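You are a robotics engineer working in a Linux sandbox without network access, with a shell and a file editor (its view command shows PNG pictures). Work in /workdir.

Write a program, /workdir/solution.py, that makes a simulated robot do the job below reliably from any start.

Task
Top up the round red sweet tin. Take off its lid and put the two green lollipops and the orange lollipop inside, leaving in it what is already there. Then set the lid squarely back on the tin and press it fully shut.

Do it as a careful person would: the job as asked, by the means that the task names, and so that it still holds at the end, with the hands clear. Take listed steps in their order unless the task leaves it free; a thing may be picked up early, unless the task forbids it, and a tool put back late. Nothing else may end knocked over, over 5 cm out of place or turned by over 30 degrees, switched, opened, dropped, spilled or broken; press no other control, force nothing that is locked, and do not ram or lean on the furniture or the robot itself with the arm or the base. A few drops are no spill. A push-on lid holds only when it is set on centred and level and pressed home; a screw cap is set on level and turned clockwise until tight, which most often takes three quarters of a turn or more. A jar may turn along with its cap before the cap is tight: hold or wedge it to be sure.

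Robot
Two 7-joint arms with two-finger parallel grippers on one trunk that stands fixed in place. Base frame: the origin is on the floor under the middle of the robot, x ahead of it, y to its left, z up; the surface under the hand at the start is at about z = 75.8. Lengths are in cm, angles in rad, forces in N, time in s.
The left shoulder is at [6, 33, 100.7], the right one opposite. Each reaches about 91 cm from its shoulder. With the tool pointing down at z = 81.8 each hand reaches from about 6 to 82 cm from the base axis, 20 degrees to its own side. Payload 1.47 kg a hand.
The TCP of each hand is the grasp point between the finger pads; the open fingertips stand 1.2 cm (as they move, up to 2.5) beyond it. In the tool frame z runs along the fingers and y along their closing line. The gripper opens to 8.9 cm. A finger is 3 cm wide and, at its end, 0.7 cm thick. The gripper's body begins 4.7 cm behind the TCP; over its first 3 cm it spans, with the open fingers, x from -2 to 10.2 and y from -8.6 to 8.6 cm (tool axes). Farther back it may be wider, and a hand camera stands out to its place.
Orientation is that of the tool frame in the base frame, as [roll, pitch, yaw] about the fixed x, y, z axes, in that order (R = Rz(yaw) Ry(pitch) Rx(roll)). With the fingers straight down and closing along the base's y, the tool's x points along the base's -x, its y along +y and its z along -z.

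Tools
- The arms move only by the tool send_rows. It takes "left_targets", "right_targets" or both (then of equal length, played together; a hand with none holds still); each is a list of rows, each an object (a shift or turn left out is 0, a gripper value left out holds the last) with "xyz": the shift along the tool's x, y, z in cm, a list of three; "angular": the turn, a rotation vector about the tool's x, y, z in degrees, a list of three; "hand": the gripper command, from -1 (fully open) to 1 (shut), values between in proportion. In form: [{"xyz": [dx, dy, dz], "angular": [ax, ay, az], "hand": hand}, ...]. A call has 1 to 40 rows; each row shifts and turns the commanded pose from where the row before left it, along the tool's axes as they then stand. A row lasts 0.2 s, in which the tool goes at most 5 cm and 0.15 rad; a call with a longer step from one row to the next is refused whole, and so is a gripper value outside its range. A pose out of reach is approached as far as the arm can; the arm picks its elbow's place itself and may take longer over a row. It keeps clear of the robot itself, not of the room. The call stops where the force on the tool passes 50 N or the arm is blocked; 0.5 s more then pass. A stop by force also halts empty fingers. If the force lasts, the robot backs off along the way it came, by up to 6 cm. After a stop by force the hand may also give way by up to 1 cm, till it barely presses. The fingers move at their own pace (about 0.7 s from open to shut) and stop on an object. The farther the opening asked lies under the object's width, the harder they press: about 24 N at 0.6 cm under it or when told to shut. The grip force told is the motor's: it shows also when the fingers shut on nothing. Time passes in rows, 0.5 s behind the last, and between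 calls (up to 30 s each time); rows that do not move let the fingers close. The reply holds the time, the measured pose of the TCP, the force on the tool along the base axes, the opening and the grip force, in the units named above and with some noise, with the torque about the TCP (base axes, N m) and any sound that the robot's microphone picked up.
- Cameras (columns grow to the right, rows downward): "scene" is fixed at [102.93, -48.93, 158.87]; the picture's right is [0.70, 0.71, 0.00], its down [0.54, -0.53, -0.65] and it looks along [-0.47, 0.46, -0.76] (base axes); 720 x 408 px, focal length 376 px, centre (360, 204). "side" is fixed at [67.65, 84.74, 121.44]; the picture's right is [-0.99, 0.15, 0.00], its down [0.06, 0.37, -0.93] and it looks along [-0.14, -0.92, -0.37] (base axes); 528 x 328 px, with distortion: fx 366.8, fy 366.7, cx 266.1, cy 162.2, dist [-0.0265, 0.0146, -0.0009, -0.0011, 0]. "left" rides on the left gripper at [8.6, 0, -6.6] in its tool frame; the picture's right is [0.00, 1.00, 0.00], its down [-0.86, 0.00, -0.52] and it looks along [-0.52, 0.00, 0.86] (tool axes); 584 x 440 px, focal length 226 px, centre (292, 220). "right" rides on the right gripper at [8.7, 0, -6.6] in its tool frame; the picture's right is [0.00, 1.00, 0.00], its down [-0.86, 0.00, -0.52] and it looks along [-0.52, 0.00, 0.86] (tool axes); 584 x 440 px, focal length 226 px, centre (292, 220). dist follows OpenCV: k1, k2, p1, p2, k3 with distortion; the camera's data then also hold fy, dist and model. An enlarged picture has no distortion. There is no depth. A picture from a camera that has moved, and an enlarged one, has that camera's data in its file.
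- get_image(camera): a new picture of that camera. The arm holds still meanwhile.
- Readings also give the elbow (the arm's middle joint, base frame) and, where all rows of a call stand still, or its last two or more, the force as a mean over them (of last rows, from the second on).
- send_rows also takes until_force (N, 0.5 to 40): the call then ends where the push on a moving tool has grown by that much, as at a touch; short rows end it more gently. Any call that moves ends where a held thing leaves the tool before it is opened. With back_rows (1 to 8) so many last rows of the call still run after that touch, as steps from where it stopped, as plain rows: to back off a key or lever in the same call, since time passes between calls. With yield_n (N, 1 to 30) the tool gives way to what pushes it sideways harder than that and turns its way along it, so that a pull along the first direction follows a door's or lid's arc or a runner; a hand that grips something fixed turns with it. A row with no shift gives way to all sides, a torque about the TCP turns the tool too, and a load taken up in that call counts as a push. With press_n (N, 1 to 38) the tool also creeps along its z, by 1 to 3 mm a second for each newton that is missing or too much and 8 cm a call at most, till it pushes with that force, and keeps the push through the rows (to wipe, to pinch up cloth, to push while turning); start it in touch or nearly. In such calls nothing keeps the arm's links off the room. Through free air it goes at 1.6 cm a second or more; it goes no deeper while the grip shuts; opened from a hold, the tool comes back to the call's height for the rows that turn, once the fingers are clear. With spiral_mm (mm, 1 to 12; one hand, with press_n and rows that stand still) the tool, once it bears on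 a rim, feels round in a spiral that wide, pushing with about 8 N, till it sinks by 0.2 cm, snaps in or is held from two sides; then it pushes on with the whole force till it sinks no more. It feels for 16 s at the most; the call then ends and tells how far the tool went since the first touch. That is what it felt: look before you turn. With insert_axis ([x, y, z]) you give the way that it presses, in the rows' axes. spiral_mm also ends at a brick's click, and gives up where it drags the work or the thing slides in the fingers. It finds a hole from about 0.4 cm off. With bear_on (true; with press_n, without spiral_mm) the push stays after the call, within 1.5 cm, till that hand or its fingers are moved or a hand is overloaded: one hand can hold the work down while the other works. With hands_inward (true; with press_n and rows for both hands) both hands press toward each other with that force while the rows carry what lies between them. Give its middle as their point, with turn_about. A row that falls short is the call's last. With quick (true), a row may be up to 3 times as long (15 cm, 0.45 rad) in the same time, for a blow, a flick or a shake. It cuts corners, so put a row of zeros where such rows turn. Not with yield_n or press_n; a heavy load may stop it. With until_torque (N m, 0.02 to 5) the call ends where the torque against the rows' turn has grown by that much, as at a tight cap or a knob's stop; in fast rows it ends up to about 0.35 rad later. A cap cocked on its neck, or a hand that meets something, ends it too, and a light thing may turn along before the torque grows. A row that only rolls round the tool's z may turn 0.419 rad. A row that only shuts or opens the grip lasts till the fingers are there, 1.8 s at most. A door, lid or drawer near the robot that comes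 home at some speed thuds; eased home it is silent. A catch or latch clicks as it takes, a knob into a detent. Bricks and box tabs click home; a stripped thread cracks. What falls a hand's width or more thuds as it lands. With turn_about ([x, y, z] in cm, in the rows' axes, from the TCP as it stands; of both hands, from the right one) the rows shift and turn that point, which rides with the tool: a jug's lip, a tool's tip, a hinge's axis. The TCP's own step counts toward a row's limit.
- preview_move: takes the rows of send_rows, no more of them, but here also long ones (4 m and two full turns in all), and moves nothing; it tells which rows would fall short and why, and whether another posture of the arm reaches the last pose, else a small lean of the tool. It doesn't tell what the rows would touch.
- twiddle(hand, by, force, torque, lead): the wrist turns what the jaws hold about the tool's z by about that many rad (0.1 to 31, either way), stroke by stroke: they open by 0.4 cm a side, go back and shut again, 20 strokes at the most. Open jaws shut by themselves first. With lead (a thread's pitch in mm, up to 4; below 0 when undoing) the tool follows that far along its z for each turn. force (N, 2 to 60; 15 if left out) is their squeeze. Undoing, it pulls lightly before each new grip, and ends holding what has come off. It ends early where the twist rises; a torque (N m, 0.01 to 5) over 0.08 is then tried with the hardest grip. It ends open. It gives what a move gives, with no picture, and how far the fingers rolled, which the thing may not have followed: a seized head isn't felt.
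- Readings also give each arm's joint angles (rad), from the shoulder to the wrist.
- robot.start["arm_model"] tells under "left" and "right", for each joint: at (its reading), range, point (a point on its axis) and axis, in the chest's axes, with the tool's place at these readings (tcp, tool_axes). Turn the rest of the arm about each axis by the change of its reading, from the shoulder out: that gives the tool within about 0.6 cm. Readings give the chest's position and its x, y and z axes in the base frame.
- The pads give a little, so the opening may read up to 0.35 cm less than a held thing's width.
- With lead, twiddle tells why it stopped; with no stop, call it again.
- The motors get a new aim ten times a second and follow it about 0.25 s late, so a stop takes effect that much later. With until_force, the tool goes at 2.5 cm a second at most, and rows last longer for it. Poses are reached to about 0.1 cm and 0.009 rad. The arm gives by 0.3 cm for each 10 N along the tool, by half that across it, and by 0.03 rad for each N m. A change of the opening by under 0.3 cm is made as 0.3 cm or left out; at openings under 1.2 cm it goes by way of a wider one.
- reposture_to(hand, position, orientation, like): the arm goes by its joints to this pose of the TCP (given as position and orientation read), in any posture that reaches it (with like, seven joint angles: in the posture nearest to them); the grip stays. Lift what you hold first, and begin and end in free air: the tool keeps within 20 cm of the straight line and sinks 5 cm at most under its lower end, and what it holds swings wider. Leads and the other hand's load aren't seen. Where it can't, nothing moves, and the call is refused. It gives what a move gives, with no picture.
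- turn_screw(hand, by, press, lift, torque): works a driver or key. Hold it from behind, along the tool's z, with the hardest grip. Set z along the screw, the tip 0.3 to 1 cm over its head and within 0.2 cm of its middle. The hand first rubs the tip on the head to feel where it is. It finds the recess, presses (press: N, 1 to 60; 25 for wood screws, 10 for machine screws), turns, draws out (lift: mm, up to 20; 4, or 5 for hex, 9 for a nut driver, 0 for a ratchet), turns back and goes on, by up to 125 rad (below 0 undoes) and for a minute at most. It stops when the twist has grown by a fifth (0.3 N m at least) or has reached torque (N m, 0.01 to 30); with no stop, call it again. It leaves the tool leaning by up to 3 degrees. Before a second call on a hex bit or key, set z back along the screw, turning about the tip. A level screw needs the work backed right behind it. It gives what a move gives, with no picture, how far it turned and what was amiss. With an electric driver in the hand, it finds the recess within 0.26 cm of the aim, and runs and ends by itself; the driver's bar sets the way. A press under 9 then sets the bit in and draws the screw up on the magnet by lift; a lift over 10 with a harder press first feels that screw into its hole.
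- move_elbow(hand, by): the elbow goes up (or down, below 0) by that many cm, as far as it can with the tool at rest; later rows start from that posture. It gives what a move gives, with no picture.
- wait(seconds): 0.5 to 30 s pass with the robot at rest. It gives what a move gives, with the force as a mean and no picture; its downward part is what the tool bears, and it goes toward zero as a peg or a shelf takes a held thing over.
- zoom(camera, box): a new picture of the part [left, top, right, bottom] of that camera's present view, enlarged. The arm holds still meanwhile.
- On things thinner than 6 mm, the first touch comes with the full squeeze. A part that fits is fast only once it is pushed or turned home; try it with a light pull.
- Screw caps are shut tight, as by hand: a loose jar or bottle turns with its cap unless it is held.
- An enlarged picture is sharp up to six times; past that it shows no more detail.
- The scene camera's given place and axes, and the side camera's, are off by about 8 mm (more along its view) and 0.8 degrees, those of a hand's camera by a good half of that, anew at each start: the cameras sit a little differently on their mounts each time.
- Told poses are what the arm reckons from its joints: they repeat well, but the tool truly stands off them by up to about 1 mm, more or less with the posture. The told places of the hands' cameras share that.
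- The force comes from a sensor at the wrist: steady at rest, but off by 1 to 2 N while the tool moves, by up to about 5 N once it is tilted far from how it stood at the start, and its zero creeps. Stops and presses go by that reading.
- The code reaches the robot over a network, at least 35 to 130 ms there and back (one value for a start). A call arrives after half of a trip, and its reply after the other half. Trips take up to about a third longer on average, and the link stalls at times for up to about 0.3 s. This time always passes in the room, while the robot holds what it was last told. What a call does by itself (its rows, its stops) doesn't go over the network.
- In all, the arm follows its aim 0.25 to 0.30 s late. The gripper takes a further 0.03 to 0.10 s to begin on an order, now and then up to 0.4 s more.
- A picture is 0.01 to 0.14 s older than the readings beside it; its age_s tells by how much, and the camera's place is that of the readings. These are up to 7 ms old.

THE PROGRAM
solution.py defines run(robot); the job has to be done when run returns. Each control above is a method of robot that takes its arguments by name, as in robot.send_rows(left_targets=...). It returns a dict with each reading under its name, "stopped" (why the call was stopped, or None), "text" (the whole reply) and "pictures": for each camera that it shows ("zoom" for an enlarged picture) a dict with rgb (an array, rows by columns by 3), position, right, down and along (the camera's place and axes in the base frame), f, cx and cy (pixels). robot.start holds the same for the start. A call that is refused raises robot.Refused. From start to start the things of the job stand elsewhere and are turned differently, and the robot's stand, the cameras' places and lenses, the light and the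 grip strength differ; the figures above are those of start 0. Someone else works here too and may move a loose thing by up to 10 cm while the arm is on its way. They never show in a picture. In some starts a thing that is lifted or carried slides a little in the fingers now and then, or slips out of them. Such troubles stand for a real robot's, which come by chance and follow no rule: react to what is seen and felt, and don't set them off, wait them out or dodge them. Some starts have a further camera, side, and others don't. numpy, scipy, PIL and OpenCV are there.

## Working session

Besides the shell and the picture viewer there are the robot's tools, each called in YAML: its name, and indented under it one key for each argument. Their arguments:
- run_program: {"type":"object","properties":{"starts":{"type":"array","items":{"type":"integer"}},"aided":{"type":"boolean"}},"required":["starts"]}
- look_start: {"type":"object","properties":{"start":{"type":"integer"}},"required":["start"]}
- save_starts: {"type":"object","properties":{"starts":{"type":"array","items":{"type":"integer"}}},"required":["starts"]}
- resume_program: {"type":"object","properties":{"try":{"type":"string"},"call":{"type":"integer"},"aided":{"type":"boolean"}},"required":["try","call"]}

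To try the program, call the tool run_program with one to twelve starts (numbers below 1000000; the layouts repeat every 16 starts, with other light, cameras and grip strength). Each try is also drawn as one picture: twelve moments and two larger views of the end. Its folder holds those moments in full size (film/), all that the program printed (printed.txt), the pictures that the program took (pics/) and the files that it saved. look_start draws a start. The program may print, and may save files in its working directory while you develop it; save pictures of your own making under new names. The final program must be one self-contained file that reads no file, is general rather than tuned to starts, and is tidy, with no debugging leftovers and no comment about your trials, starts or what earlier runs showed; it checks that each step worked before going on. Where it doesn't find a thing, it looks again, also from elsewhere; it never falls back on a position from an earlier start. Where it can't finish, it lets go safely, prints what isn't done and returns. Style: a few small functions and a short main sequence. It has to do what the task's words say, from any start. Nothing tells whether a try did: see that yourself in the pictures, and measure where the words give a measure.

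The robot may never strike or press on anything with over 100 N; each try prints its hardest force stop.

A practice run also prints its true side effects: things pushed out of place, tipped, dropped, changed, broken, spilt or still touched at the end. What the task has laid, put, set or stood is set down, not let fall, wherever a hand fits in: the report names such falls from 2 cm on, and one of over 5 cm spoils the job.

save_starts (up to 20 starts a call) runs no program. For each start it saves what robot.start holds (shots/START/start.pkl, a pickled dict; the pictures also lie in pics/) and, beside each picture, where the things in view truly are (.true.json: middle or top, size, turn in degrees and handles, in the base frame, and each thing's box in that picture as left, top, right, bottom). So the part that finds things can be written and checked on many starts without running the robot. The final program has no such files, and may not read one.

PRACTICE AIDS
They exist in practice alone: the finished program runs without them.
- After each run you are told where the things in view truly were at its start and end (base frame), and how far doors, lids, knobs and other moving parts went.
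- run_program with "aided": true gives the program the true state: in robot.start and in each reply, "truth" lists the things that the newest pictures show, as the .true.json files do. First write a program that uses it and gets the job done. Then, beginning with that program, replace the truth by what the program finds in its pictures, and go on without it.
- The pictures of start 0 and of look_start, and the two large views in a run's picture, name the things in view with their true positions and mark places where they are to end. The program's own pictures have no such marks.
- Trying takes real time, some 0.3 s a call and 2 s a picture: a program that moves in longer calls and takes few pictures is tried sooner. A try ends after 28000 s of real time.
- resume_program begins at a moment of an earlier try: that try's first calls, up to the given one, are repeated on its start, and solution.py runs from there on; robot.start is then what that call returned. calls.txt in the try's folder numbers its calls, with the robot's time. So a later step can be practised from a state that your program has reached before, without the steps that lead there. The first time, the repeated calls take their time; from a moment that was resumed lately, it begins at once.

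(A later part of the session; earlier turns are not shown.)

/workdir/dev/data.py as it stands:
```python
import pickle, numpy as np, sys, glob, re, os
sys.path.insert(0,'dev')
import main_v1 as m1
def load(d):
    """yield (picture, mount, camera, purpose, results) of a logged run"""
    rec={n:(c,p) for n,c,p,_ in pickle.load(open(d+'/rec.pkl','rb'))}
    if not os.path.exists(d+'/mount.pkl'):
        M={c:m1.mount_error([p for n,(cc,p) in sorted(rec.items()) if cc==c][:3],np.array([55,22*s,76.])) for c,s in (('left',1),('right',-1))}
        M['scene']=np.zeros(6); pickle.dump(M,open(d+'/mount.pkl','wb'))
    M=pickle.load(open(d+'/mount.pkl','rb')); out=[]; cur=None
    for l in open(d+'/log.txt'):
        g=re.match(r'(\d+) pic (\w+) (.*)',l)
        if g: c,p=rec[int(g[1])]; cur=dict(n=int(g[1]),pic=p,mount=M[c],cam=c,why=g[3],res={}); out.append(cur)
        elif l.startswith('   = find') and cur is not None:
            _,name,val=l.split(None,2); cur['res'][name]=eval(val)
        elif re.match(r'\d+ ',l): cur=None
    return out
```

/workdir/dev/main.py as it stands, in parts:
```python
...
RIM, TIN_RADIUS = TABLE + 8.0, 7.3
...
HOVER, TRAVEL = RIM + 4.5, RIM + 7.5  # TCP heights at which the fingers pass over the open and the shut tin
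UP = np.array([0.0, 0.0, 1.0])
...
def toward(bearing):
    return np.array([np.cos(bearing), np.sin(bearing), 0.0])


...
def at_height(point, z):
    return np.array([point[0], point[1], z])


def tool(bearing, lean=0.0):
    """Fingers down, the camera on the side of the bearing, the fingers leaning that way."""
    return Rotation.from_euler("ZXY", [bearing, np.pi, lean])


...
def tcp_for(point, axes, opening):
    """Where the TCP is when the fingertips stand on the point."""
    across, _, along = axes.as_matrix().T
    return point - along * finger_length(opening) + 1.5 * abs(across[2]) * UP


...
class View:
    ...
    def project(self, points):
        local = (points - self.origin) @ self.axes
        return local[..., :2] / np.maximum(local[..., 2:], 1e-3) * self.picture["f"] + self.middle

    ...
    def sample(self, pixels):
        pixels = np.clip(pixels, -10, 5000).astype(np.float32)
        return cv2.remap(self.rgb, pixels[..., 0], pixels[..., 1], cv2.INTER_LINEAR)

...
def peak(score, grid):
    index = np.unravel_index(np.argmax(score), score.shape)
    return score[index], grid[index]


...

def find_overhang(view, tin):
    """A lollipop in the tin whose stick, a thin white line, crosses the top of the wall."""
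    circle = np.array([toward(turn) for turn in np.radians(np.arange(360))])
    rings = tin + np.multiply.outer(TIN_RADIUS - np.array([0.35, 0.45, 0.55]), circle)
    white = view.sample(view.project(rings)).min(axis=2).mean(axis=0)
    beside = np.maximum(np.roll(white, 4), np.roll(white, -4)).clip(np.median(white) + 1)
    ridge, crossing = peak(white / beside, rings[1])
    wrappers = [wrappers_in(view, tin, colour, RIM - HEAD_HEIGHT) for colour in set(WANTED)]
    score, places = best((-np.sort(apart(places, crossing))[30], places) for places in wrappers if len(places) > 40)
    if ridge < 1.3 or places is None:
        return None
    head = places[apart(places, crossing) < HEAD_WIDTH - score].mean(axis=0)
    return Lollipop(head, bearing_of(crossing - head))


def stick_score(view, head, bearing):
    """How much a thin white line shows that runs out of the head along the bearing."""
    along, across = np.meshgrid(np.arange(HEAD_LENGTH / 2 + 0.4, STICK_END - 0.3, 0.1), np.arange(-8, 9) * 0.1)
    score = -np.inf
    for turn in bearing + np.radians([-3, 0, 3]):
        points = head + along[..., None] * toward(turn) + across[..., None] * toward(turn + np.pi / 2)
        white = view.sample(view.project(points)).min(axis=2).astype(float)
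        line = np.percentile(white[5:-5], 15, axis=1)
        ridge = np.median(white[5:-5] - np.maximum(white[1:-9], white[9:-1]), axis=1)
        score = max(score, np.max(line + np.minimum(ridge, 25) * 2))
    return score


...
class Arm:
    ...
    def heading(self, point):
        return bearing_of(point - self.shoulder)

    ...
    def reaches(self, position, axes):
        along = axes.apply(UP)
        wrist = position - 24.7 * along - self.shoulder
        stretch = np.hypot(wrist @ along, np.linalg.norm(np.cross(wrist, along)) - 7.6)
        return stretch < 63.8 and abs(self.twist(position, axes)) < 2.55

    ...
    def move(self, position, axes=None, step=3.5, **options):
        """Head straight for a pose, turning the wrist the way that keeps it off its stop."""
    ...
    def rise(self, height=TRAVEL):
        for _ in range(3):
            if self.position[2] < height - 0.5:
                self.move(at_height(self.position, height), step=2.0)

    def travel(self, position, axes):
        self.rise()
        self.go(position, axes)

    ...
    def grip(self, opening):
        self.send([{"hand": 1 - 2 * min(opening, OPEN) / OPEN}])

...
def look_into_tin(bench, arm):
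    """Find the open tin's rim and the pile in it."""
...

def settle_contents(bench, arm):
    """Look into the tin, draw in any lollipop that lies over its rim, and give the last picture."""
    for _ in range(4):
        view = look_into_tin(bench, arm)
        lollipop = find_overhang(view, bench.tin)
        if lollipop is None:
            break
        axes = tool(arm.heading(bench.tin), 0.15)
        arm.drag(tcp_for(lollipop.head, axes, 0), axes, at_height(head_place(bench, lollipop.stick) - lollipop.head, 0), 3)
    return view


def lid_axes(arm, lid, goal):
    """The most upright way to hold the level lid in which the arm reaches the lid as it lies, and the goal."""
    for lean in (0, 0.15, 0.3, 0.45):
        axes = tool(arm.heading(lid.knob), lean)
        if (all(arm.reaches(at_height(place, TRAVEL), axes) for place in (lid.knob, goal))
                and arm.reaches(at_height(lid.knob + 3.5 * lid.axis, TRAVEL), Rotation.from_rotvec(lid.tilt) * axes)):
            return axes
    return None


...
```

```bash
cd /workdir; sed -n 660,1000p dev/main.py; echo ------; cat dev/tail.py; echo ------; cat dev/inj.py
```

```text
def lid_carrier(bench):
    """The arm nearest to the tin of those that can carry the lid there."""
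    return min(bench.arms, key=lambda arm: (lid_axes(arm, bench.lid, bench.tin) is None,
                                            apart(bench.tin, arm.shoulder) + arm.side))


def lid_spot(bench, arm):
    """A free place beside the tin, off the ways that the lollipops will take."""
    heads = [head for colour in set(WANTED) for head in patches(bench.views, colour, bench.hidden())]
    ways = np.vstack([np.linspace(head, bench.tin, 20) for head in heads] + [bench.tin])
    taken = np.array(heads + [bench.lid.middle])
    spots = [at_height(bench.tin, TABLE) + distance * toward(side * turn)
             for distance, side, turn in product((19, 22, 25), (-1, 1), np.radians(np.arange(60, 121, 10)))]
    spots = [spot for spot in spots
             if abs(spot[0] - bench.tin[0]) < 11.5 and lid_axes(arm, bench.lid, spot) is not None]
    if not spots:
        raise Setback("no place for the lid is within reach")
    return max(spots, key=lambda spot: min(apart(taken, spot).min(), 17) + 0.5 * min(apart(ways, spot).min(), 14)
               - 0.05 * (apart(spot, bench.tin) + apart(spot, arm.shoulder)))


def lift_lid(bench, arm, goal):
    """Take the lid by its knob, along its axis, and raise it level over the height of the tin's rim."""
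    lid, upright = bench.lid, lid_axes(arm, bench.lid, goal)
    if upright is None:
        raise Setback("the lid is out of reach")
    tilt = Rotation.from_rotvec(lid.tilt)
    stand, axes = lid.middle + tilt.apply(tcp_for(LID_TOP * UP, upright, 4.5)), tilt * upright
    bench.take_turn(arm).travel(at_height(stand + 2 * lid.axis, TRAVEL), axes)
    arm.grip(4.5)
    unloaded = arm.load
    still = find_knob(arm.look(), lid.knob, 3)
    if still is None or apart(still, lid.knob) > 1:
        raise Setback("the lid is no longer where it was seen")
    if arm.lower(stand, axes, early=2.0, late=2.0, up=lid.axis) is None:
        raise Setback("the fingers did not meet the lid")
    arm.go(stand + ((arm.position - stand) @ lid.axis + 0.3) * lid.axis, axes)
    arm.grip(0)
    if not arm.holds(KNOB_WIDTH):
        raise Setback("the knob was missed")
    arm.go(arm.position + 2.5 * UP, step=0.4)
    if arm.load - unloaded > 3.5:
        raise Setback("the tin came up with the lid")
    arm.go(at_height(arm.position, RIM + 2 + LID_HANG), upright, step=1.5)


def hold_lid_over(bench, arm, place, tolerance):
    """Bring the held lid level over a place, going by the hand camera."""
    for _ in range(6):
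        view = arm.look()
        _, lid = best(fit_lids(view, level_lids(view, arm.position, 12, [arm.position[2] - LID_HANG])))
        if lid is None or not arm.holds(KNOB_WIDTH):
            raise Setback("the lid is not in the hand")
        bench.lid = lid
        tilt = lid.tilt * (np.linalg.norm(lid.tilt) > 0.3 * tolerance)
        if apart(lid.middle, place) < tolerance and not tilt.any():
            return
        level = Rotation.from_rotvec(-tilt)
        arm.go(at_height(place, RIM + 2) + level.apply(arm.position - lid.middle), level * arm.axes, step=2.5)


def set_lid_down(bench, arm, spot):
    hold_lid_over(bench, arm, spot, 0.4)
    arm.lower(arm.position - (bench.lid.middle[2] - TABLE) * UP, arm.axes)
    arm.let_go()


def move_lid_aside(bench):
    arm = bench.nearest_arm(bench.lid.knob)
    spot = lid_spot(bench, arm)
    lift_lid(bench, arm, spot)
    set_lid_down(bench, arm, spot)
    look_for_lid(bench)
    if bench.lid_is_on_tin():
        raise Setback("the lid is still on the tin")


def open_tin(bench):
    look_for_lid(bench)
    if bench.tin is None or bench.lid_is_seated():
        bench.tin = at_height(bench.lid.middle, RIM)
    if bench.lid_is_on_tin():
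        move_lid_aside(bench)
    settle_contents(bench, lid_carrier(bench))


def seat_lid(bench, arm):
    """Sink the held lid over the rim, to just short of its seat; tells whether it went."""
    for _ in range(3):
        hold_lid_over(bench, arm, bench.tin, 0.1)
        start, seat = arm.position, arm.position[2] - bench.lid.middle[2] + SEAT
        arm.move(at_height(start, seat + 0.45), step=0.15, until_force=3)
        if arm.position[2] < seat + 0.75 and arm.holds(KNOB_WIDTH):
            return True
        arm.go(start, step=1.0)
    return False


def press_lid_home(arm):
    """Let go of the knob and press beside it, harder each time, until the lid has snapped home."""
    arm.grip(KNOB_WIDTH + 1.2)
    for force in (15, 22, 30, 38):
        arm.send([{}] * 6, **arm.pressing(force))
        if arm.snapped and force > 15:
            break
    arm.grip(KNOB_WIDTH + 2.4)


def close_tin(bench):
    open_tin(bench)
    arm = lid_carrier(bench)
    look_for_lid(bench, arm)
    spot = bench.lid.middle
    lift_lid(bench, arm, bench.tin)
    arm.snapped = False
    if not seat_lid(bench, arm):
        set_lid_down(bench, arm, spot)
        raise Setback("the lid did not slip over the rim")
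    press_lid_home(arm)
    look_for_lid(bench, arm)
    if not (arm.snapped and bench.lid_is_seated()):
        raise Setback("the lid did not snap home")


# ---------------------------------------------------------------- the lollipops

def look_for_lollipop(bench, colour):
    """A loose lollipop of this colour: near its last known place, else where a survey shows one."""
    for anew in (False, True):
        if anew:
            bench.survey()
        for place in bench.sought + patches(bench.views, colour, bench.hidden()):
            for _ in range(3):
                arm = bench.nearest_arm(place)
                arm.grip(OPEN)
                lollipop = find_lollipop(arm.look_down_on(place), colour, place, 16, bench.hidden())
                if lollipop is None:
                    break
                if apart(lollipop.head, place) < 3:
                    bench.sought = [lollipop.head]
                    return lollipop
                place = lollipop.head
        bench.sought = []
    return None


def plan_drop(bench, arm, axes, position, lollipop):
    """The score and pose over the tin that lay a lollipop, held as given, on the pile and clear of the wall."""
    away, plans = bearing_of(-bench.pile), []
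    for turn in np.radians(np.arange(-90, 91, 15)):
        spin = Rotation.from_rotvec((away + turn - lollipop.stick) * UP)
        place = head_place(bench, away + turn) + 1.5 * UP + spin.apply(position - lollipop.head)
        if arm.reaches(place, spin * axes):
            plans.append((-turn ** 2, Grasp(arm, place, spin * axes)))
    return best(plans)


def plan_grasp(bench, lollipop):
    """The best grasp across the head that is in reach, clears the tin and the lid and can end in the tin."""
    plans = []
    for arm, flip, lean in product(bench.arms, (0, np.pi), (0, 0.17, -0.17, 0.35)):
        axes = tool(lollipop.stick + flip, lean)
        position = tcp_for(lollipop.head - HEAD_HEIGHT / 2 * UP, axes, HEAD_WIDTH)
        if not (arm.reaches(position, axes) and arm.reaches(at_height(position, HOVER), axes)):
            continue
        gap = clearance(position, axes, STRADDLE, bench.drums())
        score, drop = plan_drop(bench, arm, axes, position, lollipop)
        if gap > 0.6 and drop is not None:
            outward = max(0, axes.apply([1, 0, 0])[1] * np.sign(position[1] - bench.tin[1]))
            score -= 2 * abs(lean) + 0.3 * (max(0, 2 - gap) + outward) + 0.03 * apart(position, arm.shoulder)
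            plans.append((score, Grasp(arm, position, axes)))
    return best(plans)[1]


def plan_slide(bench, arm, lollipop):
    """The fingertips' pose on the head, and the shortest free shift after which it can be gripped."""
    heading = arm.heading(lollipop.head)
    body = lollipop.head + np.outer(np.linspace(-1, STICK_END - 2, 4), toward(lollipop.stick))
    for distance, turn in product((4, 7, 10, 14), np.radians([180, 150, 210, 120, 240, 90, 270, 45, 315, 0])):
        shift = distance * toward(heading + turn)
        if any(apart(body + share * shift, middle).min() < min(radius + 3.5, apart(body, middle).min() - 0.2)
               for share in (0.5, 1) for middle, radius in bench.drums()):
            continue
        if any(plan_grasp(bench, lollipop._replace(head=lollipop.head + share * shift)) is None for share in (0.7, 1)):
            continue
        for lean, twist in product((0, 0.35, 0.6, 0.85), (0, 1, -1, 2, -2)):
            axes = tool(heading + twist, lean)
            corner = 1.5 * np.cos(lean) * toward(heading + twist) * (lean > 0)
            stand = tcp_for(lollipop.head + HEAD_HEIGHT / 2 * UP + corner, axes, 0)
            if all(arm.reaches(place, axes) and clearance(place, axes, 0, bench.drums()) > 0.5
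                   for place in (stand, stand + shift, at_height(stand, HOVER))):
                return stand, axes, shift
    raise Setback("a lollipop lies where it cannot be gripped")


def slide_to_free_place(bench, lollipop):
    """Draw a lollipop that cannot be gripped where it lies to a better place, under the shut fingertips."""
    arm = bench.nearest_arm(lollipop.head)
    stand, axes, shift = plan_slide(bench, arm, lollipop)
    arm.drag(stand, axes, shift, HEAD_HEIGHT)
    bench.sought = [lollipop.head + shift]


def pick_up(bench, colour, lollipop, grasp):
    arm = bench.take_turn(grasp.arm)
    arm.travel(at_height(grasp.position, HOVER), grasp.axes)
    arm.grip(STRADDLE)
    bench.grasps.append(lollipop.head)
    still = find_lollipop(arm.look(), colour, lollipop.head, 8, bench.hidden())
    if still is None or apart(still.head, lollipop.head) > 0.6 or abs(np.sin(still.stick - lollipop.stick)) > 0.2:
        raise Setback("the lollipop is no longer where it was seen")
    short = arm.lower(tcp_for(at_height(lollipop.head, TABLE), grasp.axes, STRADDLE), grasp.axes, early=1.3)
    if short is None or short > 0.55:
        raise Setback("the fingers did not get down beside the lollipop")
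    arm.go(grasp.position + (short + 0.08) * UP, grasp.axes)
    arm.grip(0)
    if not arm.holds(HEAD_WIDTH):
        raise Setback("the lollipop was missed")
    arm.go(at_height(arm.position, RIM + 1.5 + grasp.position[2] - lollipop.head[2]), step=1.5)


def held_lollipop(colour, lollipop, grasp):
    """Where the lollipop in the fingers is, seen over the place that it was taken from."""
    arm = grasp.arm
    near = arm.position + lollipop.head - grasp.position
    held = find_lollipop(arm.look(), colour, near, 6.5, stick=lollipop.stick)
    if not arm.holds(HEAD_WIDTH):
        raise Setback("the lollipop is not in the hand")
    return held or lollipop._replace(head=near)


def lay_in_tin(bench, colour, lollipop, grasp):
    """Set the held lollipop down on the pile."""
    arm, start = grasp.arm, grasp.arm.position
    for _ in range(3):
        held = held_lollipop(colour, lollipop, grasp)
        _, drop = plan_drop(bench, arm, arm.axes, arm.position, held)
        if drop is None:
            raise Setback("the tin is out of reach")
        arm.go(drop.position, drop.axes, step=2.5)
        short = arm.lower(drop.position - (1.5 - HEAD_HEIGHT / 2) * UP, drop.axes, early=0.5, late=RIM - TABLE - 1.5)
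        if not arm.holds(HEAD_WIDTH):
            raise Setback("the lollipop is not in the hand")
        if short is not None and short < -HEAD_HEIGHT:
            return arm.grip(HEAD_WIDTH + 1)
        look_into_tin(bench, arm)
        arm.go(start, grasp.axes, step=2.5)
    raise Setback("the lollipop did not get down onto the pile")


def lies_in_tin(bench, arm, colour):
    """Whether a wrapper of this colour shows in the tin, if only by its edge."""
    return len(wrappers_in(settle_contents(bench, arm), bench.tin, colour, RIM)) > 40


def prepare_grasp(bench, colour, lollipop):
    """The lollipop and a grasp on it; where there is none, or it has failed there twice, it is slid first."""
    if plan_grasp(bench, lollipop) is None or sum(apart(place, lollipop.head) < 0.5 for place in bench.grasps) > 1:
        slide_to_free_place(bench, lollipop)
        lollipop = look_for_lollipop(bench, colour)
    grasp = lollipop and plan_grasp(bench, lollipop)
    if not grasp:
        raise Setback("the lollipop did not slide to where it can be gripped")
    return lollipop, grasp


def put_in(bench, colour):
    fell_in = colour in bench.fallen_in and lies_in_tin(bench, bench.nearest_arm(bench.tin), colour)
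    lollipop = look_for_lollipop(bench, colour)
    if lollipop is None:
        if fell_in:
            return bench.fallen_in.remove(colour)
        look_for_lid(bench)
        move_lid_aside(bench)
        raise Setback(f"no loose {colour} lollipop was found")
    lollipop, grasp = prepare_grasp(bench, colour, lollipop)
    pick_up(bench, colour, lollipop, grasp)
    try:
        lay_in_tin(bench, colour, lollipop, grasp)
        if not lies_in_tin(bench, grasp.arm, colour):
            raise Setback("the lollipop is not seen in the tin")
    except Setback:
        bench.fallen_in += [colour] * int(apart(grasp.arm.position, bench.tin) < 2 * TIN_RADIUS)
        raise
    bench.sought = []


# ---------------------------------------------------------------- the job

def attempt(bench, step, *arguments):
    """Try a step a few times, letting go safely after each setback; tells whether it worked."""
    for count in range(10):
        try:
            step(bench, *arguments)
            return True
        except (Setback, bench.robot.Refused) as setback:
            print("Setback:", setback)
        for arm in bench.arms:
            with suppress(bench.robot.Refused):
                arm.let_go()
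                if count % 3 == 2:
                    arm.unfold()
    return False


def run(robot):
    bench = Bench(robot)
    for arm in bench.arms:
        arm.unfold()
    if attempt(bench, open_tin):
        undone = [f"one {colour} lollipop is not in the tin" for colour in WANTED if not attempt(bench, put_in, colour)]
        undone += [] if attempt(bench, close_tin) else ["the lid is not pressed shut"]
    else:
        undone = ["the tin is not opened and nothing is put in"]
    for arm in bench.arms:
        with suppress(Setback, robot.Refused):
            arm.park()
    print("Not done: " + "; ".join(undone) if undone else "Done: the lollipops are in and the lid is shut.")
------


# ---- development logging
import sys as _sys, pickle as _pickle
_log = open('log.txt', 'w'); _n = [0]; _rec = []
def _p(*a):
    print(*a, file=_log, flush=True)
def _fmt(x):
    if isinstance(x, np.ndarray): return str(np.round(x, 2).tolist())
    if isinstance(x, (float, np.floating)): return '%.2f' % x
    if isinstance(x, Rotation): return 'R' + str(np.round(x.as_euler('ZXY'), 2).tolist())
    if isinstance(x, Arm): return x.name
    if isinstance(x, View): return 'view'
    if isinstance(x, (tuple, list)): return '(' + ', '.join(map(_fmt, x)) + ')'
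    return str(x)
class _Proxy:
    def __init__(s, r): s._r = r; s.start = r.start; s.Refused = r.Refused
    def __getattr__(s, name):
        def call(**kw):
            who = []; f = _sys._getframe(1)
            while f and len(who) < 9:
                if f.f_code.co_name not in ('send', 'move', 'wrap', '_mv', 'go', 'attempt', 'run', '_run_code', '<module>') and f.f_code.co_filename.endswith('solution.py'): who.append(f.f_code.co_name)
                f = f.f_back
            r = getattr(s._r, name)(**kw); _n[0] += 1
            if name == 'get_image':
                _rec.append((_n[0], kw['camera'], r['pictures'][kw['camera']], r.get('truth')))
                _p(_n[0], 'pic', kw['camera'], '<'.join(who[1:3]))
            elif 'time' in r:
                h = kw.get('hand') or ('left' if 'left_targets' in kw else 'right')
                ex = [x[:110] for x in r['text'].split('\n') if not x.startswith(('left_', 'right_', 'time', 'chest', 'stopped')) and 'joints allow' not in x]
                st = r['stopped'] or ''
                _p(_n[0], '<'.join(who[:2]), h[0], r[h + '_position'], 'Fz', r[h + '_contact_force'][2], 'w', r[h + '_grip_width'], 'TOUCH' if 'as much as was asked' in st else st[:150], ex or '')
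            return r
        return call
def _wrap(name):
    fn = globals()[name]
    def wrap(*a, **k):
        out = fn(*a, **k)
        _p('   =', name, _fmt(out)); return out
    globals()[name] = wrap
for _f in ('mount_error', 'find_resting_lid', 'find_rim', 'find_pile', 'find_lollipop', 'patches', 'lid_spot', 'plan_slide', 'find_overhang'):
    if _f in globals(): _wrap(_f)
_held = held_lollipop
def held_lollipop(colour, lollipop, grasp):
    h = _held(colour, lollipop, grasp); arm = grasp.arm
    near = arm.position + lollipop.head - grasp.position
    _p('   = inhand along %.2f across %.2f' % ((h.head - near) @ toward(h.stick), (h.head - near) @ toward(h.stick + np.pi / 2))); return h
_fl = fit_lids
def fit_lids(view, guesses):
    out = _fl(view, guesses)
    if _sys._getframe(1).f_code.co_name == 'hold_lid_over': _p('   = held_lid', _fmt(best(out)))
    return out
_move = Arm.move
def _mv(self, position, axes=None, step=3.5, **o):
    st = _move(self, position, axes, step, **o)
    if not st and not o:
        d = np.linalg.norm(self.position - position); a = 0 if axes is None else (axes * self.axes.inv()).magnitude()
        if d > 0.5 or a > 0.04: _p('   !! short by %.2f cm %.2f rad' % (d, a), self.reply[self.name + '_joint angles'])
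    return st
Arm.move = _mv
_print = print
def print(*a, **k):
    _print(*a, **k)
    if 'file' not in k: _print('>>>', *a, file=_log, flush=True)
_run = run
def run(robot):
    import os; _p('cwd', os.getcwd(), sorted(robot.start))
    try: _run(_Proxy(robot))
    finally: _pickle.dump(_rec, open('rec.pkl', 'wb'))
------

# ---- development: drops made on purpose, chosen by the start number
import os as _os
_S = int(_os.getcwd().split('start')[-1])
_kind, _dist = _S // 10000, (_S % 10000) // 160 / 4.0   # kind, distance from the tin's middle
_B = [None]; _done = [0]
_init = Bench.__init__
def _i(self, robot): _init(self, robot); _B[0] = self
Bench.__init__ = _i
_go = Arm.go
def _stack():
    f = _sys._getframe(1); out = []
    while f: out.append(f.f_code.co_name); f = f.f_back
    return out
def _g(self, position, axes=None, step=3.5):
    st = _stack(); b = _B[0]
    want = {1: 'lay_in_tin' in st and 'look_into_tin' not in st, 2: 'hold_lid_over' in st and 'move_lid_aside' in st, 3: 'seat_lid' in st and 'hold_lid_over' in st,
            4: 'lay_in_tin' in st and 'look_into_tin' not in st}.get(_kind, False)
    if want and _kind == 4 and not _done[0] and _sys._getframe(1).f_locals.get('colour') != 'orange': want = False
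    if want and not _done[0] and apart(position, self.position) > 5:
        _done[0] = 1
        sh = np.linspace(0, 1, 400); pts = self.position + sh[:, None] * (position - self.position)
        k = np.argmin(np.abs(apart(pts, b.tin) - _dist))
        ax = self.axes if axes is None else Rotation.from_rotvec((axes * self.axes.inv()).as_rotvec() * sh[k]) * self.axes
        _go(self, pts[k], ax, step)
        _p('inject drop at', _fmt(self.position - b.tin), 'dist %.1f' % apart(self.position, b.tin))
        self.grip(self.opening + 1.0); self.send([{}] * 2); self.grip(0)
        _rec.append((-1, 'scene', self.robot._r.zoom(camera='scene', box=[200, 60, 520, 300])['pictures']['zoom'], None))
        _rec.append((-2, self.name, self.robot._r.get_image(camera=self.name)['pictures'][self.name], None))
        raise Setback('injected: the held thing left the tool')
    return _go(self, position, axes, step)
Arm.go = _g
```

```bash
cd /workdir; cp dev/main.py dev/main_v4.py; python - <<'E'
s=open('dev/main.py').read()
a=s.index('def find_overhang'); b=s.index('def stick_score')
s=s[:a]+'''def find_overhang(view, tin):
    """The bearing at which a stick, a thin white line, crosses the top of the tin's wall; None if none does."""
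    bearings = np.radians(np.arange(360))
    rings = tin + np.multiply.outer(TIN_RADIUS - np.array([0.35, 0.45, 0.55]), [toward(turn) for turn in bearings])
    white = view.sample(view.project(rings)).min(axis=2).mean(axis=0)
    beside = np.maximum(np.roll(white, 4), np.roll(white, -4)).clip(np.median(white) + 1)
    ridge, bearing = peak(white / beside, bearings)
    return bearing if ridge > 1.3 else None


'''+s[b:]
a=s.index('def settle_contents'); b=s.index('def lid_axes')
s=s[:a]+'''def tuck_in(bench, arm, bearing):
    """Push a stick that lies over the rim inward, with the flat of the shut fingers."""
    start, end = (bench.tin + 0.3 * UP + (TIN_RADIUS + gap) * toward(bearing) for gap in (6, -3.5))
    for lean, turn in product((0, 0.2, 0.4), (np.pi / 2, -np.pi / 2)):
        axes = Rotation.from_rotvec(lean * toward(arm.heading(start) - np.pi / 2)) * tool(bearing + turn)
        if all(arm.reaches(at_height(place, TRAVEL), axes) for place in (start, end)):
            arm.grip(0)
            arm.travel(at_height(tcp_for(start, axes, 0), TRAVEL), axes)
            if not arm.move(tcp_for(start, axes, 0), axes, step=0.5, until_force=3):
                arm.move(tcp_for(end, axes, 0), axes, step=0.5, until_force=4)
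            return arm.rise()


def settle_contents(bench, arm):
    """Look into the tin, tuck in what lies over its rim, and give the last picture."""
    for _ in range(3):
        view = look_into_tin(bench, arm)
        bearing = find_overhang(view, bench.tin)
        if bearing is None:
            break
        tuck_in(bench, arm, bearing)
    return view


'''+s[b:]
open('dev/main.py','w').write(s)
E
cat dev/main.py dev/tail.py dev/inj.py > solution.py; python -c "import ast;ast.parse(open('solution.py').read())"; ls runs | grep -E '^02[45]'; cat dev/show4.py
```

```text
024_start41290
024_start41935
024_start42250
024_start42567
024_start42895
024_start43200
024_start43210
024_start43527
024_start43855
024_start44169
024_start44170
024_start44652
025_start41290
025_start41935
025_start42895
025_start43210
025_start43527
025_start43855
025_start44169
025_start44170
import sys; sys.path.insert(0,'dev')
from data import *; import main as m, cv2; from PIL import Image
ims=[]
for a in sys.argv[1:]:
    d='runs/'+a; txt=open(d+'/log.txt').read(); g=re.search(r'inject drop.*\n(\d+)',txt); n0=int(g[1]) if g else 0
    for r in [r for r in load(d) if r['n']>n0 and r['res'].get('find_rim')][:10]:
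        v=m.View(r['pic'],r['mount']); c=v.project(np.array(r['res']['find_rim']))
        im=cv2.getRectSubPix(v.rgb,(250,250),tuple(map(float,c))); cv2.putText(im,'%s:%d'%(a[9:],r['n']),(4,14),0,0.5,(255,255,0),2); ims.append(im)
    while len(ims)%5: ims.append(ims[0]*0)
Image.fromarray(np.vstack([np.hstack(ims[i:i+5]) for i in range(0,len(ims),5)])).save('dev/o.png')
```

run_program:
  starts: [44170,44169,43210,42895,43527,41290,41935,43855]

```text
start 44170: the program ran to its end; ended at 253 s after 156 calls; force stops 0; side effects: none; picture: runs/026_start44170/film.png
truly, at the start (base frame, cm): sweet tin middle [63.0, -5.0, 80.0], turned -90.0 degrees; lollipop middle [63.9, 11.8, 76.4], turned 30.0 degrees; lollipop middle [79.4, 23.7, 76.4], turned -166.0 degrees; lollipop middle [49.1, -4.7, 76.4], turned -62.0 degrees; lid middle [63.0, -5.0, 84.8], turned -90.0 degrees
truly, at the end (base frame, cm): sweet tin middle [63.0, -5.0, 80.0], turned -90.0 degrees; lollipop middle [62.9, -5.3, 80.8], turned -176.0 degrees; lollipop middle [64.0, -5.0, 81.5], turned 172.0 degrees; lollipop middle [60.4, -5.8, 81.6], turned -90.0 degrees; lid middle [63.0, -5.0, 84.8], turned -90.0 degrees; lollipop gift pack middle [47.2, -75.8, 90.0], turned -5.0 degrees
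Setback: injected: the held thing left the tool
Done: the lollipops are in and the lid is shut.

start 44169: the program ran to its end; ended at 271 s after 161 calls; force stops 0; side effects: none; picture: runs/026_start44169/film.png
truly, at the start (base frame, cm): sweet tin middle [58.0, 5.0, 80.0], turned -90.0 degrees; lollipop middle [49.6, 28.0, 76.4], turned -178.0 degrees; lollipop middle [65.7, 35.0, 76.4], turned 2.0 degrees; lollipop middle [49.6, -34.5, 76.4], turned 73.0 degrees; lid middle [58.0, 5.0, 84.8], turned -90.0 degrees
truly, at the end (base frame, cm): sweet tin middle [58.1, 5.0, 80.0], turned -90.0 degrees; lollipop middle [58.1, 5.2, 80.8], turned 179.0 degrees; lollipop middle [58.5, 6.1, 81.7], turned -175.0 degrees; lollipop middle [56.2, 2.4, 81.0], turned 167.0 degrees; lollipop gift pack middle [42.2, -65.8, 90.0], turned -5.0 degrees; lollipop gift pack middle [42.2, -65.5, 86.0], turned 180.0 degrees; lollipop gift pack middle [42.2, -65.1, 82.0], turned -10.0 degrees; lollipop gift pack middle [69.2, -61.0, 98.0], turned 10.0 degrees; lid middle [58.1, 5.0, 84.8], turned -89.0 degrees; lollipop gift pack middle [69.2, -61.5, 94.0], turned 178.0 degrees; lollipop gift pack middle [42.2, -65.0, 78.0], turned 180.0 degrees; lollipop gift pack middle [69.2, -62.4, 90.0], turned 5.0 degrees; lollipop middle [58.3, 6.3, 80.0], turned 140.0 degrees; lollipop middle [57.9, 5.7, 78.4], turned 160.0 degrees; lollipop gift pack middle [69.2, -62.7, 86.0], turned -170.0 degrees
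Setback: injected: the held thing left the tool
Done: the lollipops are in and the lid is shut.

start 43210: the program ran to its end; ended at 267 s after 162 calls; force stops 0; side effects: none; picture: runs/026_start43210/film.png
truly, at the start (base frame, cm): sweet tin middle [63.0, -5.0, 80.0], turned -90.0 degrees; lollipop middle [63.9, 11.8, 76.4], turned 30.0 degrees; lollipop middle [79.4, 23.7, 76.4], turned -166.0 degrees; lollipop middle [49.1, -4.7, 76.4], turned -62.0 degrees; lid middle [63.0, -5.0, 84.8], turned -90.0 degrees
truly, at the end (base frame, cm): sweet tin middle [63.0, -5.0, 80.0], turned -90.0 degrees; lollipop middle [60.9, -4.1, 79.7], turned -170.0 degrees; tin top [63.0, -5.0, 76.4], turned -90.0 degrees; lollipop middle [61.1, -2.2, 79.1], turned -159.0 degrees; lollipop middle [58.9, -4.1, 80.9], turned -112.0 degrees; lid middle [63.0, -5.0, 84.8], turned -90.0 degrees; lollipop middle [63.0, -3.8, 79.5], turned 142.0 degrees; lollipop gift pack middle [47.2, -75.8, 90.0], turned -5.0 degrees
Setback: injected: the held thing left the tool
Done: the lollipops are in and the lid is shut.

start 42895: the program ran to its end; ended at 264 s after 156 calls; force stops 0; side effects: none; picture: runs/026_start42895/film.png
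truly, at the start (base frame, cm): sweet tin middle [58.0, 5.0, 80.0], turned -90.0 degrees; lollipop middle [61.4, 42.3, 76.4], turned -170.0 degrees; lollipop middle [69.2, 26.8, 76.4], turned -114.0 degrees; lollipop middle [42.3, -17.2, 76.4], turned 19.0 degrees; lid middle [58.0, 5.0, 84.8], turned -90.0 degrees
truly, at the end (base frame, cm): sweet tin middle [58.0, 5.0, 80.0], turned -90.0 degrees; lollipop middle [55.6, 3.1, 79.9], turned 125.0 degrees; tin top [58.0, 5.0, 76.4], turned -90.0 degrees; lollipop middle [58.4, 4.1, 81.0], turned 163.0 degrees; lollipop middle [54.1, 3.8, 80.5], turned 115.0 degrees; lollipop gift pack middle [42.2, -65.8, 90.0], turned -5.0 degrees; lollipop gift pack middle [42.2, -65.5, 86.0], turned 180.0 degrees; lollipop gift pack middle [42.2, -65.1, 82.0], turned -10.0 degrees; lollipop gift pack middle [69.2, -61.0, 98.0], turned 10.0 degrees; lid middle [58.0, 5.0, 84.8], turned -91.0 degrees; lollipop gift pack middle [69.2, -61.5, 94.0], turned 178.0 degrees; lollipop gift pack middle [42.2, -65.0, 78.0], turned 180.0 degrees; lollipop gift pack middle [69.2, -62.4, 90.0], turned 5.0 degrees; lollipop middle [58.1, 6.0, 78.6], turned 152.0 degrees; lollipop middle [58.6, 5.3, 80.5], turned 115.0 degrees; lollipop middle [57.9, 4.3, 77.6], turned -158.0 degrees
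Setback: injected: the held thing left the tool
Done: the lollipops are in and the lid is shut.

start 43527: the program ran to its end; ended at 254 s after 155 calls; force stops 0; side effects: none; picture: runs/026_start43527/film.png
truly, at the start (base frame, cm): sweet tin middle [58.0, 5.0, 80.0], turned -90.0 degrees; lollipop middle [41.5, 15.4, 76.4], turned -176.0 degrees; lollipop middle [71.3, 28.1, 76.4], turned 156.0 degrees; lollipop middle [47.1, -23.4, 76.4], turned -48.0 degrees; lid middle [58.0, 5.0, 84.8], turned -90.0 degrees
truly, at the end (base frame, cm): sweet tin middle [58.1, 5.0, 80.0], turned -90.0 degrees; lollipop middle [57.7, 5.1, 80.8], turned -176.0 degrees; lollipop middle [57.7, 5.3, 81.6], turned 179.0 degrees; lollipop middle [57.0, 1.6, 81.1], turned 148.0 degrees; lollipop gift pack middle [42.2, -65.8, 90.0], turned -5.0 degrees; lollipop gift pack middle [42.2, -65.5, 86.0], turned 180.0 degrees; lollipop gift pack middle [42.2, -65.1, 82.0], turned -10.0 degrees; lollipop gift pack middle [69.2, -61.0, 98.0], turned 10.0 degrees; lid middle [58.1, 5.0, 84.8], turned -90.0 degrees; lollipop gift pack middle [69.2, -61.5, 94.0], turned 178.0 degrees; lollipop gift pack middle [42.2, -65.0, 78.0], turned 180.0 degrees; lollipop gift pack middle [69.2, -62.4, 90.0], turned 5.0 degrees; lollipop middle [58.3, 6.5, 80.0], turned 140.0 degrees; lollipop middle [57.8, 5.7, 78.4], turned 160.0 degrees; lollipop gift pack middle [69.2, -62.7, 86.0], turned -170.0 degrees; lollipop middle [57.7, 5.0, 76.8], turned 180.0 degrees
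Setback: injected: the held thing left the tool
Done: the lollipops are in and the lid is shut.

start 41290: the program ran to its end; ended at 282 s after 163 calls; force stops 0; side effects: none; picture: runs/026_start41290/film.png
truly, at the start (base frame, cm): sweet tin middle [63.0, -5.0, 80.0], turned -90.0 degrees; lollipop middle [63.9, 11.8, 76.4], turned 30.0 degrees; lollipop middle [79.4, 23.7, 76.4], turned -166.0 degrees; lollipop middle [49.1, -4.7, 76.4], turned -62.0 degrees; lid middle [63.0, -5.0, 84.8], turned -90.0 degrees
truly, at the end (base frame, cm): sweet tin middle [63.1, -5.0, 80.0], turned -90.0 degrees; lollipop middle [61.1, -4.2, 79.6], turned -179.0 degrees; lollipop middle [61.2, -2.3, 79.3], turned -158.0 degrees; lollipop middle [59.5, -3.3, 80.3], turned -124.0 degrees; lid middle [63.1, -5.0, 84.8], turned -90.0 degrees; lollipop gift pack middle [47.2, -75.8, 90.0], turned -5.0 degrees; lollipop middle [63.2, -3.7, 79.5], turned 140.0 degrees
Setback: injected: the held thing left the tool
Done: the lollipops are in and the lid is shut.

start 41935: the program ran to its end; ended at 298 s after 172 calls; force stops 0; side effects: none; picture: runs/026_start41935/film.png
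truly, at the start (base frame, cm): sweet tin middle [58.0, 5.0, 80.0], turned -90.0 degrees; lollipop middle [61.4, 42.3, 76.4], turned -170.0 degrees; lollipop middle [69.2, 26.8, 76.4], turned -114.0 degrees; lollipop middle [42.3, -17.2, 76.4], turned 19.0 degrees; lid middle [58.0, 5.0, 84.8], turned -90.0 degrees
truly, at the end (base frame, cm): sweet tin middle [58.1, 5.0, 80.0], turned -90.0 degrees; lollipop middle [57.6, 5.6, 81.6], turned 176.0 degrees; lollipop middle [58.2, 5.4, 80.8], turned -165.0 degrees; lollipop middle [56.7, 1.8, 81.0], turned 141.0 degrees; lollipop gift pack middle [42.2, -65.8, 90.0], turned -5.0 degrees; lollipop gift pack middle [42.2, -65.5, 86.0], turned 180.0 degrees; lollipop gift pack middle [42.2, -65.1, 82.0], turned -10.0 degrees; lollipop gift pack middle [69.2, -61.0, 98.0], turned 10.0 degrees; lid middle [58.1, 5.0, 84.8], turned -90.0 degrees; lollipop gift pack middle [69.2, -61.5, 94.0], turned 178.0 degrees; lollipop gift pack middle [42.2, -65.0, 78.0], turned 180.0 degrees; lollipop gift pack middle [69.2, -62.4, 90.0], turned 5.0 degrees; lollipop middle [58.4, 6.6, 80.0], turned 137.0 degrees; lollipop middle [58.3, 3.8, 79.2], turned -140.0 degrees; lollipop middle [57.9, 5.7, 78.4], turned 160.0 degrees; lollipop gift pack middle [69.2, -62.7, 86.0], turned -170.0 degrees
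Setback: the lollipop was missed
Setback: injected: the held thing left the tool
Done: the lollipops are in and the lid is shut.

start 43855: the program ran to its end; ended at 282 s after 172 calls; force stops 0; side effects: none; picture: runs/026_start43855/film.png
truly, at the start (base frame, cm): sweet tin middle [58.0, 5.0, 80.0], turned -90.0 degrees; lollipop middle [61.4, 42.3, 76.4], turned -170.0 degrees; lollipop middle [69.2, 26.8, 76.4], turned -114.0 degrees; lollipop middle [42.3, -17.2, 76.4], turned 19.0 degrees; lid middle [58.0, 5.0, 84.8], turned -90.0 degrees
truly, at the end (base frame, cm): sweet tin middle [58.1, 5.1, 80.0], turned -90.0 degrees; lollipop middle [57.6, 6.0, 81.6], turned 171.0 degrees; lollipop middle [58.3, 5.5, 80.8], turned -164.0 degrees; lollipop middle [56.5, 2.1, 81.1], turned 166.0 degrees; lollipop gift pack middle [42.2, -65.8, 90.0], turned -5.0 degrees; lollipop gift pack middle [42.2, -65.5, 86.0], turned -180.0 degrees; lollipop gift pack middle [42.2, -65.1, 82.0], turned -10.0 degrees; lid middle [58.1, 5.1, 84.8], turned -90.0 degrees; lollipop gift pack middle [42.2, -65.0, 78.0], turned 180.0 degrees; lollipop middle [58.2, 6.4, 80.0], turned 141.0 degrees
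Setback: the lollipop was missed
Setback: injected: the held thing left the tool
Done: the lollipops are in and the lid is shut.
```

```bash
cd /workdir; for d in runs/026_*; do echo == $d; grep -E 'tuck_in|find_overhang|>>>' $d/log.txt | grep -v 'rise<' | cut -c1-130 | tail -12; done; python dev/show4.py 026_start44170 026_start44169 026_start43210 026_start43855
```

```text
== runs/026_start41290
   = find_overhang None
   = find_overhang None
   = find_overhang None
>>> Setback: injected: the held thing left the tool
   = find_overhang None
   = find_overhang None
>>> Done: the lollipops are in and the lid is shut.
== runs/026_start41935
   = find_overhang None
   = find_overhang None
>>> Setback: the lollipop was missed
   = find_overhang None
>>> Setback: injected: the held thing left the tool
   = find_overhang None
   = find_overhang None
>>> Done: the lollipops are in and the lid is shut.
== runs/026_start42895
   = find_overhang None
   = find_overhang None
   = find_overhang None
>>> Setback: injected: the held thing left the tool
   = find_overhang None
   = find_overhang None
>>> Done: the lollipops are in and the lid is shut.
== runs/026_start43210
   = find_overhang None
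   = find_overhang None
   = find_overhang None
>>> Setback: injected: the held thing left the tool
   = find_overhang 3.05
103 grip<tuck_in r [57.59, -7.69, 93.45] Fz 0.7 w 0.0  
105 tuck_in<settle_contents r [49.84, -3.82, 86.72] Fz 0.4 w 0.0  
106 tuck_in<settle_contents r [59.45, -4.66, 86.72] Fz 0.5 w 0.0  
   = find_overhang None
   = find_overhang None
>>> Done: the lollipops are in and the lid is shut.
== runs/026_start43527
   = find_overhang None
   = find_overhang None
   = find_overhang None
>>> Setback: injected: the held thing left the tool
   = find_overhang None
   = find_overhang None
>>> Done: the lollipops are in and the lid is shut.
== runs/026_start43855
   = find_overhang None
   = find_overhang None
   = find_overhang None
>>> Setback: the lollipop was missed
>>> Setback: injected: the held thing left the tool
   = find_overhang None
   = find_overhang None
>>> Done: the lollipops are in and the lid is shut.
== runs/026_start44169
   = find_overhang None
   = find_overhang None
   = find_overhang None
>>> Setback: injected: the held thing left the tool
   = find_overhang None
   = find_overhang None
>>> Done: the lollipops are in and the lid is shut.
== runs/026_start44170
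   = find_overhang None
   = find_overhang None
   = find_overhang None
>>> Setback: injected: the held thing left the tool
   = find_overhang None
   = find_overhang None
>>> Done: the lollipops are in and the lid is shut.
```

View /workdir/dev/o.png

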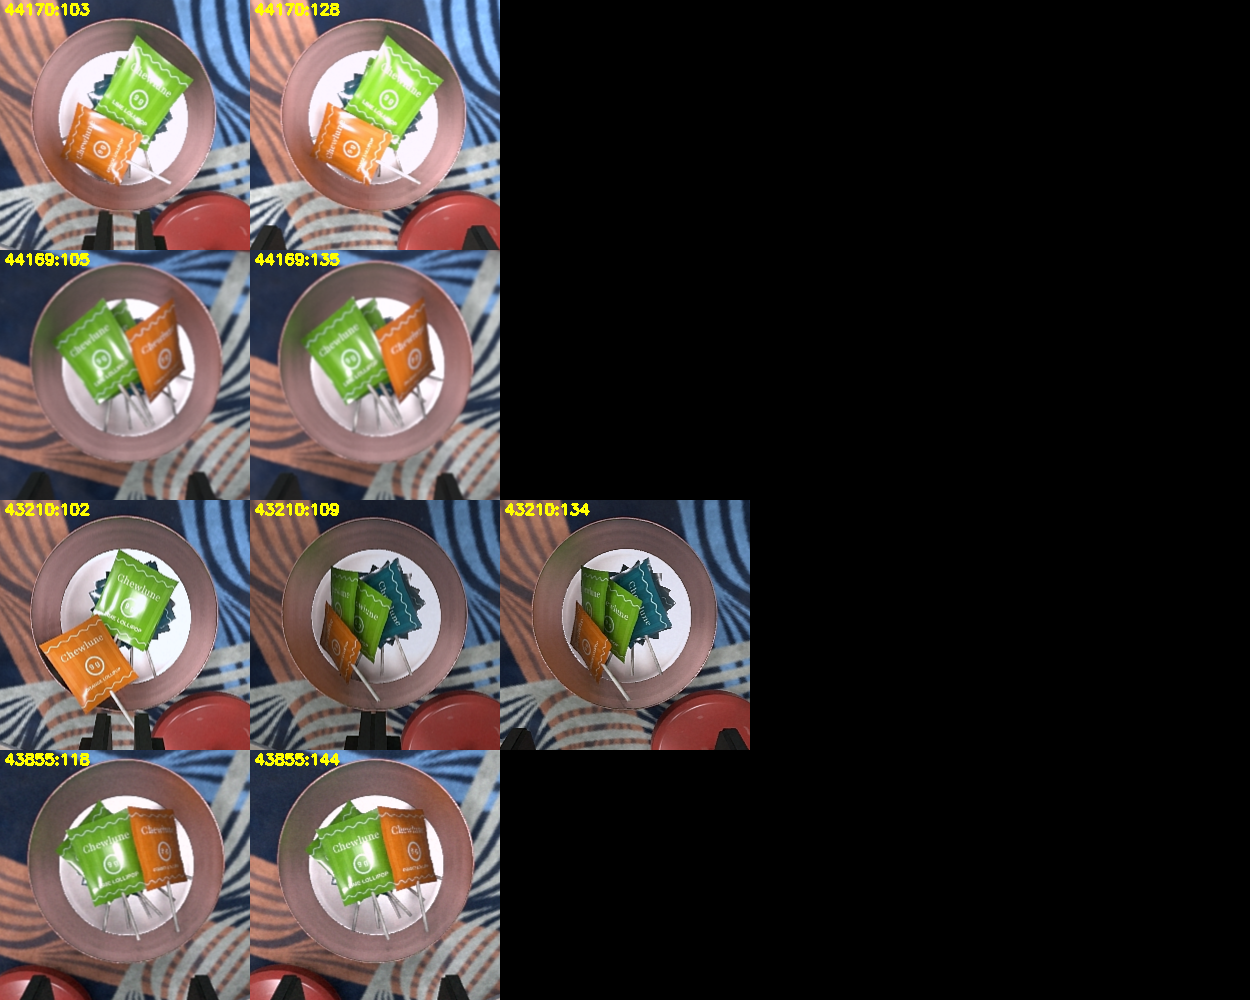

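```bash
cd /workdir; for d in runs/024_* runs/025_* runs/026_*; do echo $d $(grep -E 'inject drop' $d/log.txt) $(grep -c 'find_overhang [^N]' $d/log.txt); done
```

```text
runs/024_start41290 inject drop at [-1.94, 0.12, 3.26] dist 1.9 0
runs/024_start41935 inject drop at [-0.31, -3.0, 3.26] dist 3.0 0
runs/024_start42250 inject drop at [-3.39, 0.87, 3.19] dist 3.5 0
runs/024_start42567 inject drop at [-0.44, -4.0, 3.19] dist 4.0 0
runs/024_start42895 inject drop at [-1.36, -4.35, 3.27] dist 4.6 0
runs/024_start43200 inject drop at [3.06, -4.08, 3.33] dist 5.1 0
runs/024_start43210 inject drop at [-4.97, 0.65, 3.28] dist 5.0 0
runs/024_start43527 inject drop at [-1.0, -5.32, 3.18] dist 5.4 0
runs/024_start43855 inject drop at [-2.26, -5.54, 3.2] dist 6.0 0
runs/024_start44169 inject drop at [0.29, -6.36, 3.35] dist 6.4 0
runs/024_start44170 inject drop at [-6.36, 0.87, 3.2] dist 6.4 0
runs/024_start44652 inject drop at [-1.38, -7.03, 3.18] dist 7.2 0
runs/025_start41290 inject drop at [2.01, -0.28, 3.26] dist 2.0 0
runs/025_start41935 inject drop at [-0.4, -2.91, 3.28] dist 2.9 0
runs/025_start42895 inject drop at [-1.55, -4.25, 3.17] dist 4.5 0
runs/025_start43210 inject drop at [-4.91, 0.57, 3.29] dist 4.9 1
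runs/025_start43527 inject drop at [-0.36, -5.48, 3.17] dist 5.5 0
runs/025_start43855 inject drop at [-2.54, -5.41, 3.25] dist 6.0 0
runs/025_start44169 inject drop at [0.52, -6.49, 3.11] dist 6.5 9
runs/025_start44170 inject drop at [-6.44, 0.84, 3.3] dist 6.5 8
runs/026_start41290 inject drop at [-1.84, 0.73, 3.16] dist 2.0 0
runs/026_start41935 inject drop at [-0.39, -2.96, 3.15] dist 3.0 0
runs/026_start42895 inject drop at [-1.37, -4.34, 3.25] dist 4.6 0
runs/026_start43210 inject drop at [-4.88, 1.1, 3.44] dist 5.0 1
runs/026_start43527 inject drop at [-0.98, -5.54, 3.22] dist 5.6 0
runs/026_start43855 inject drop at [-0.79, -5.97, 3.2] dist 6.0 0
runs/026_start44169 inject drop at [0.32, -6.45, 3.42] dist 6.5 0
runs/026_start44170 inject drop at [-6.35, 0.84, 3.27] dist 6.4 0
```

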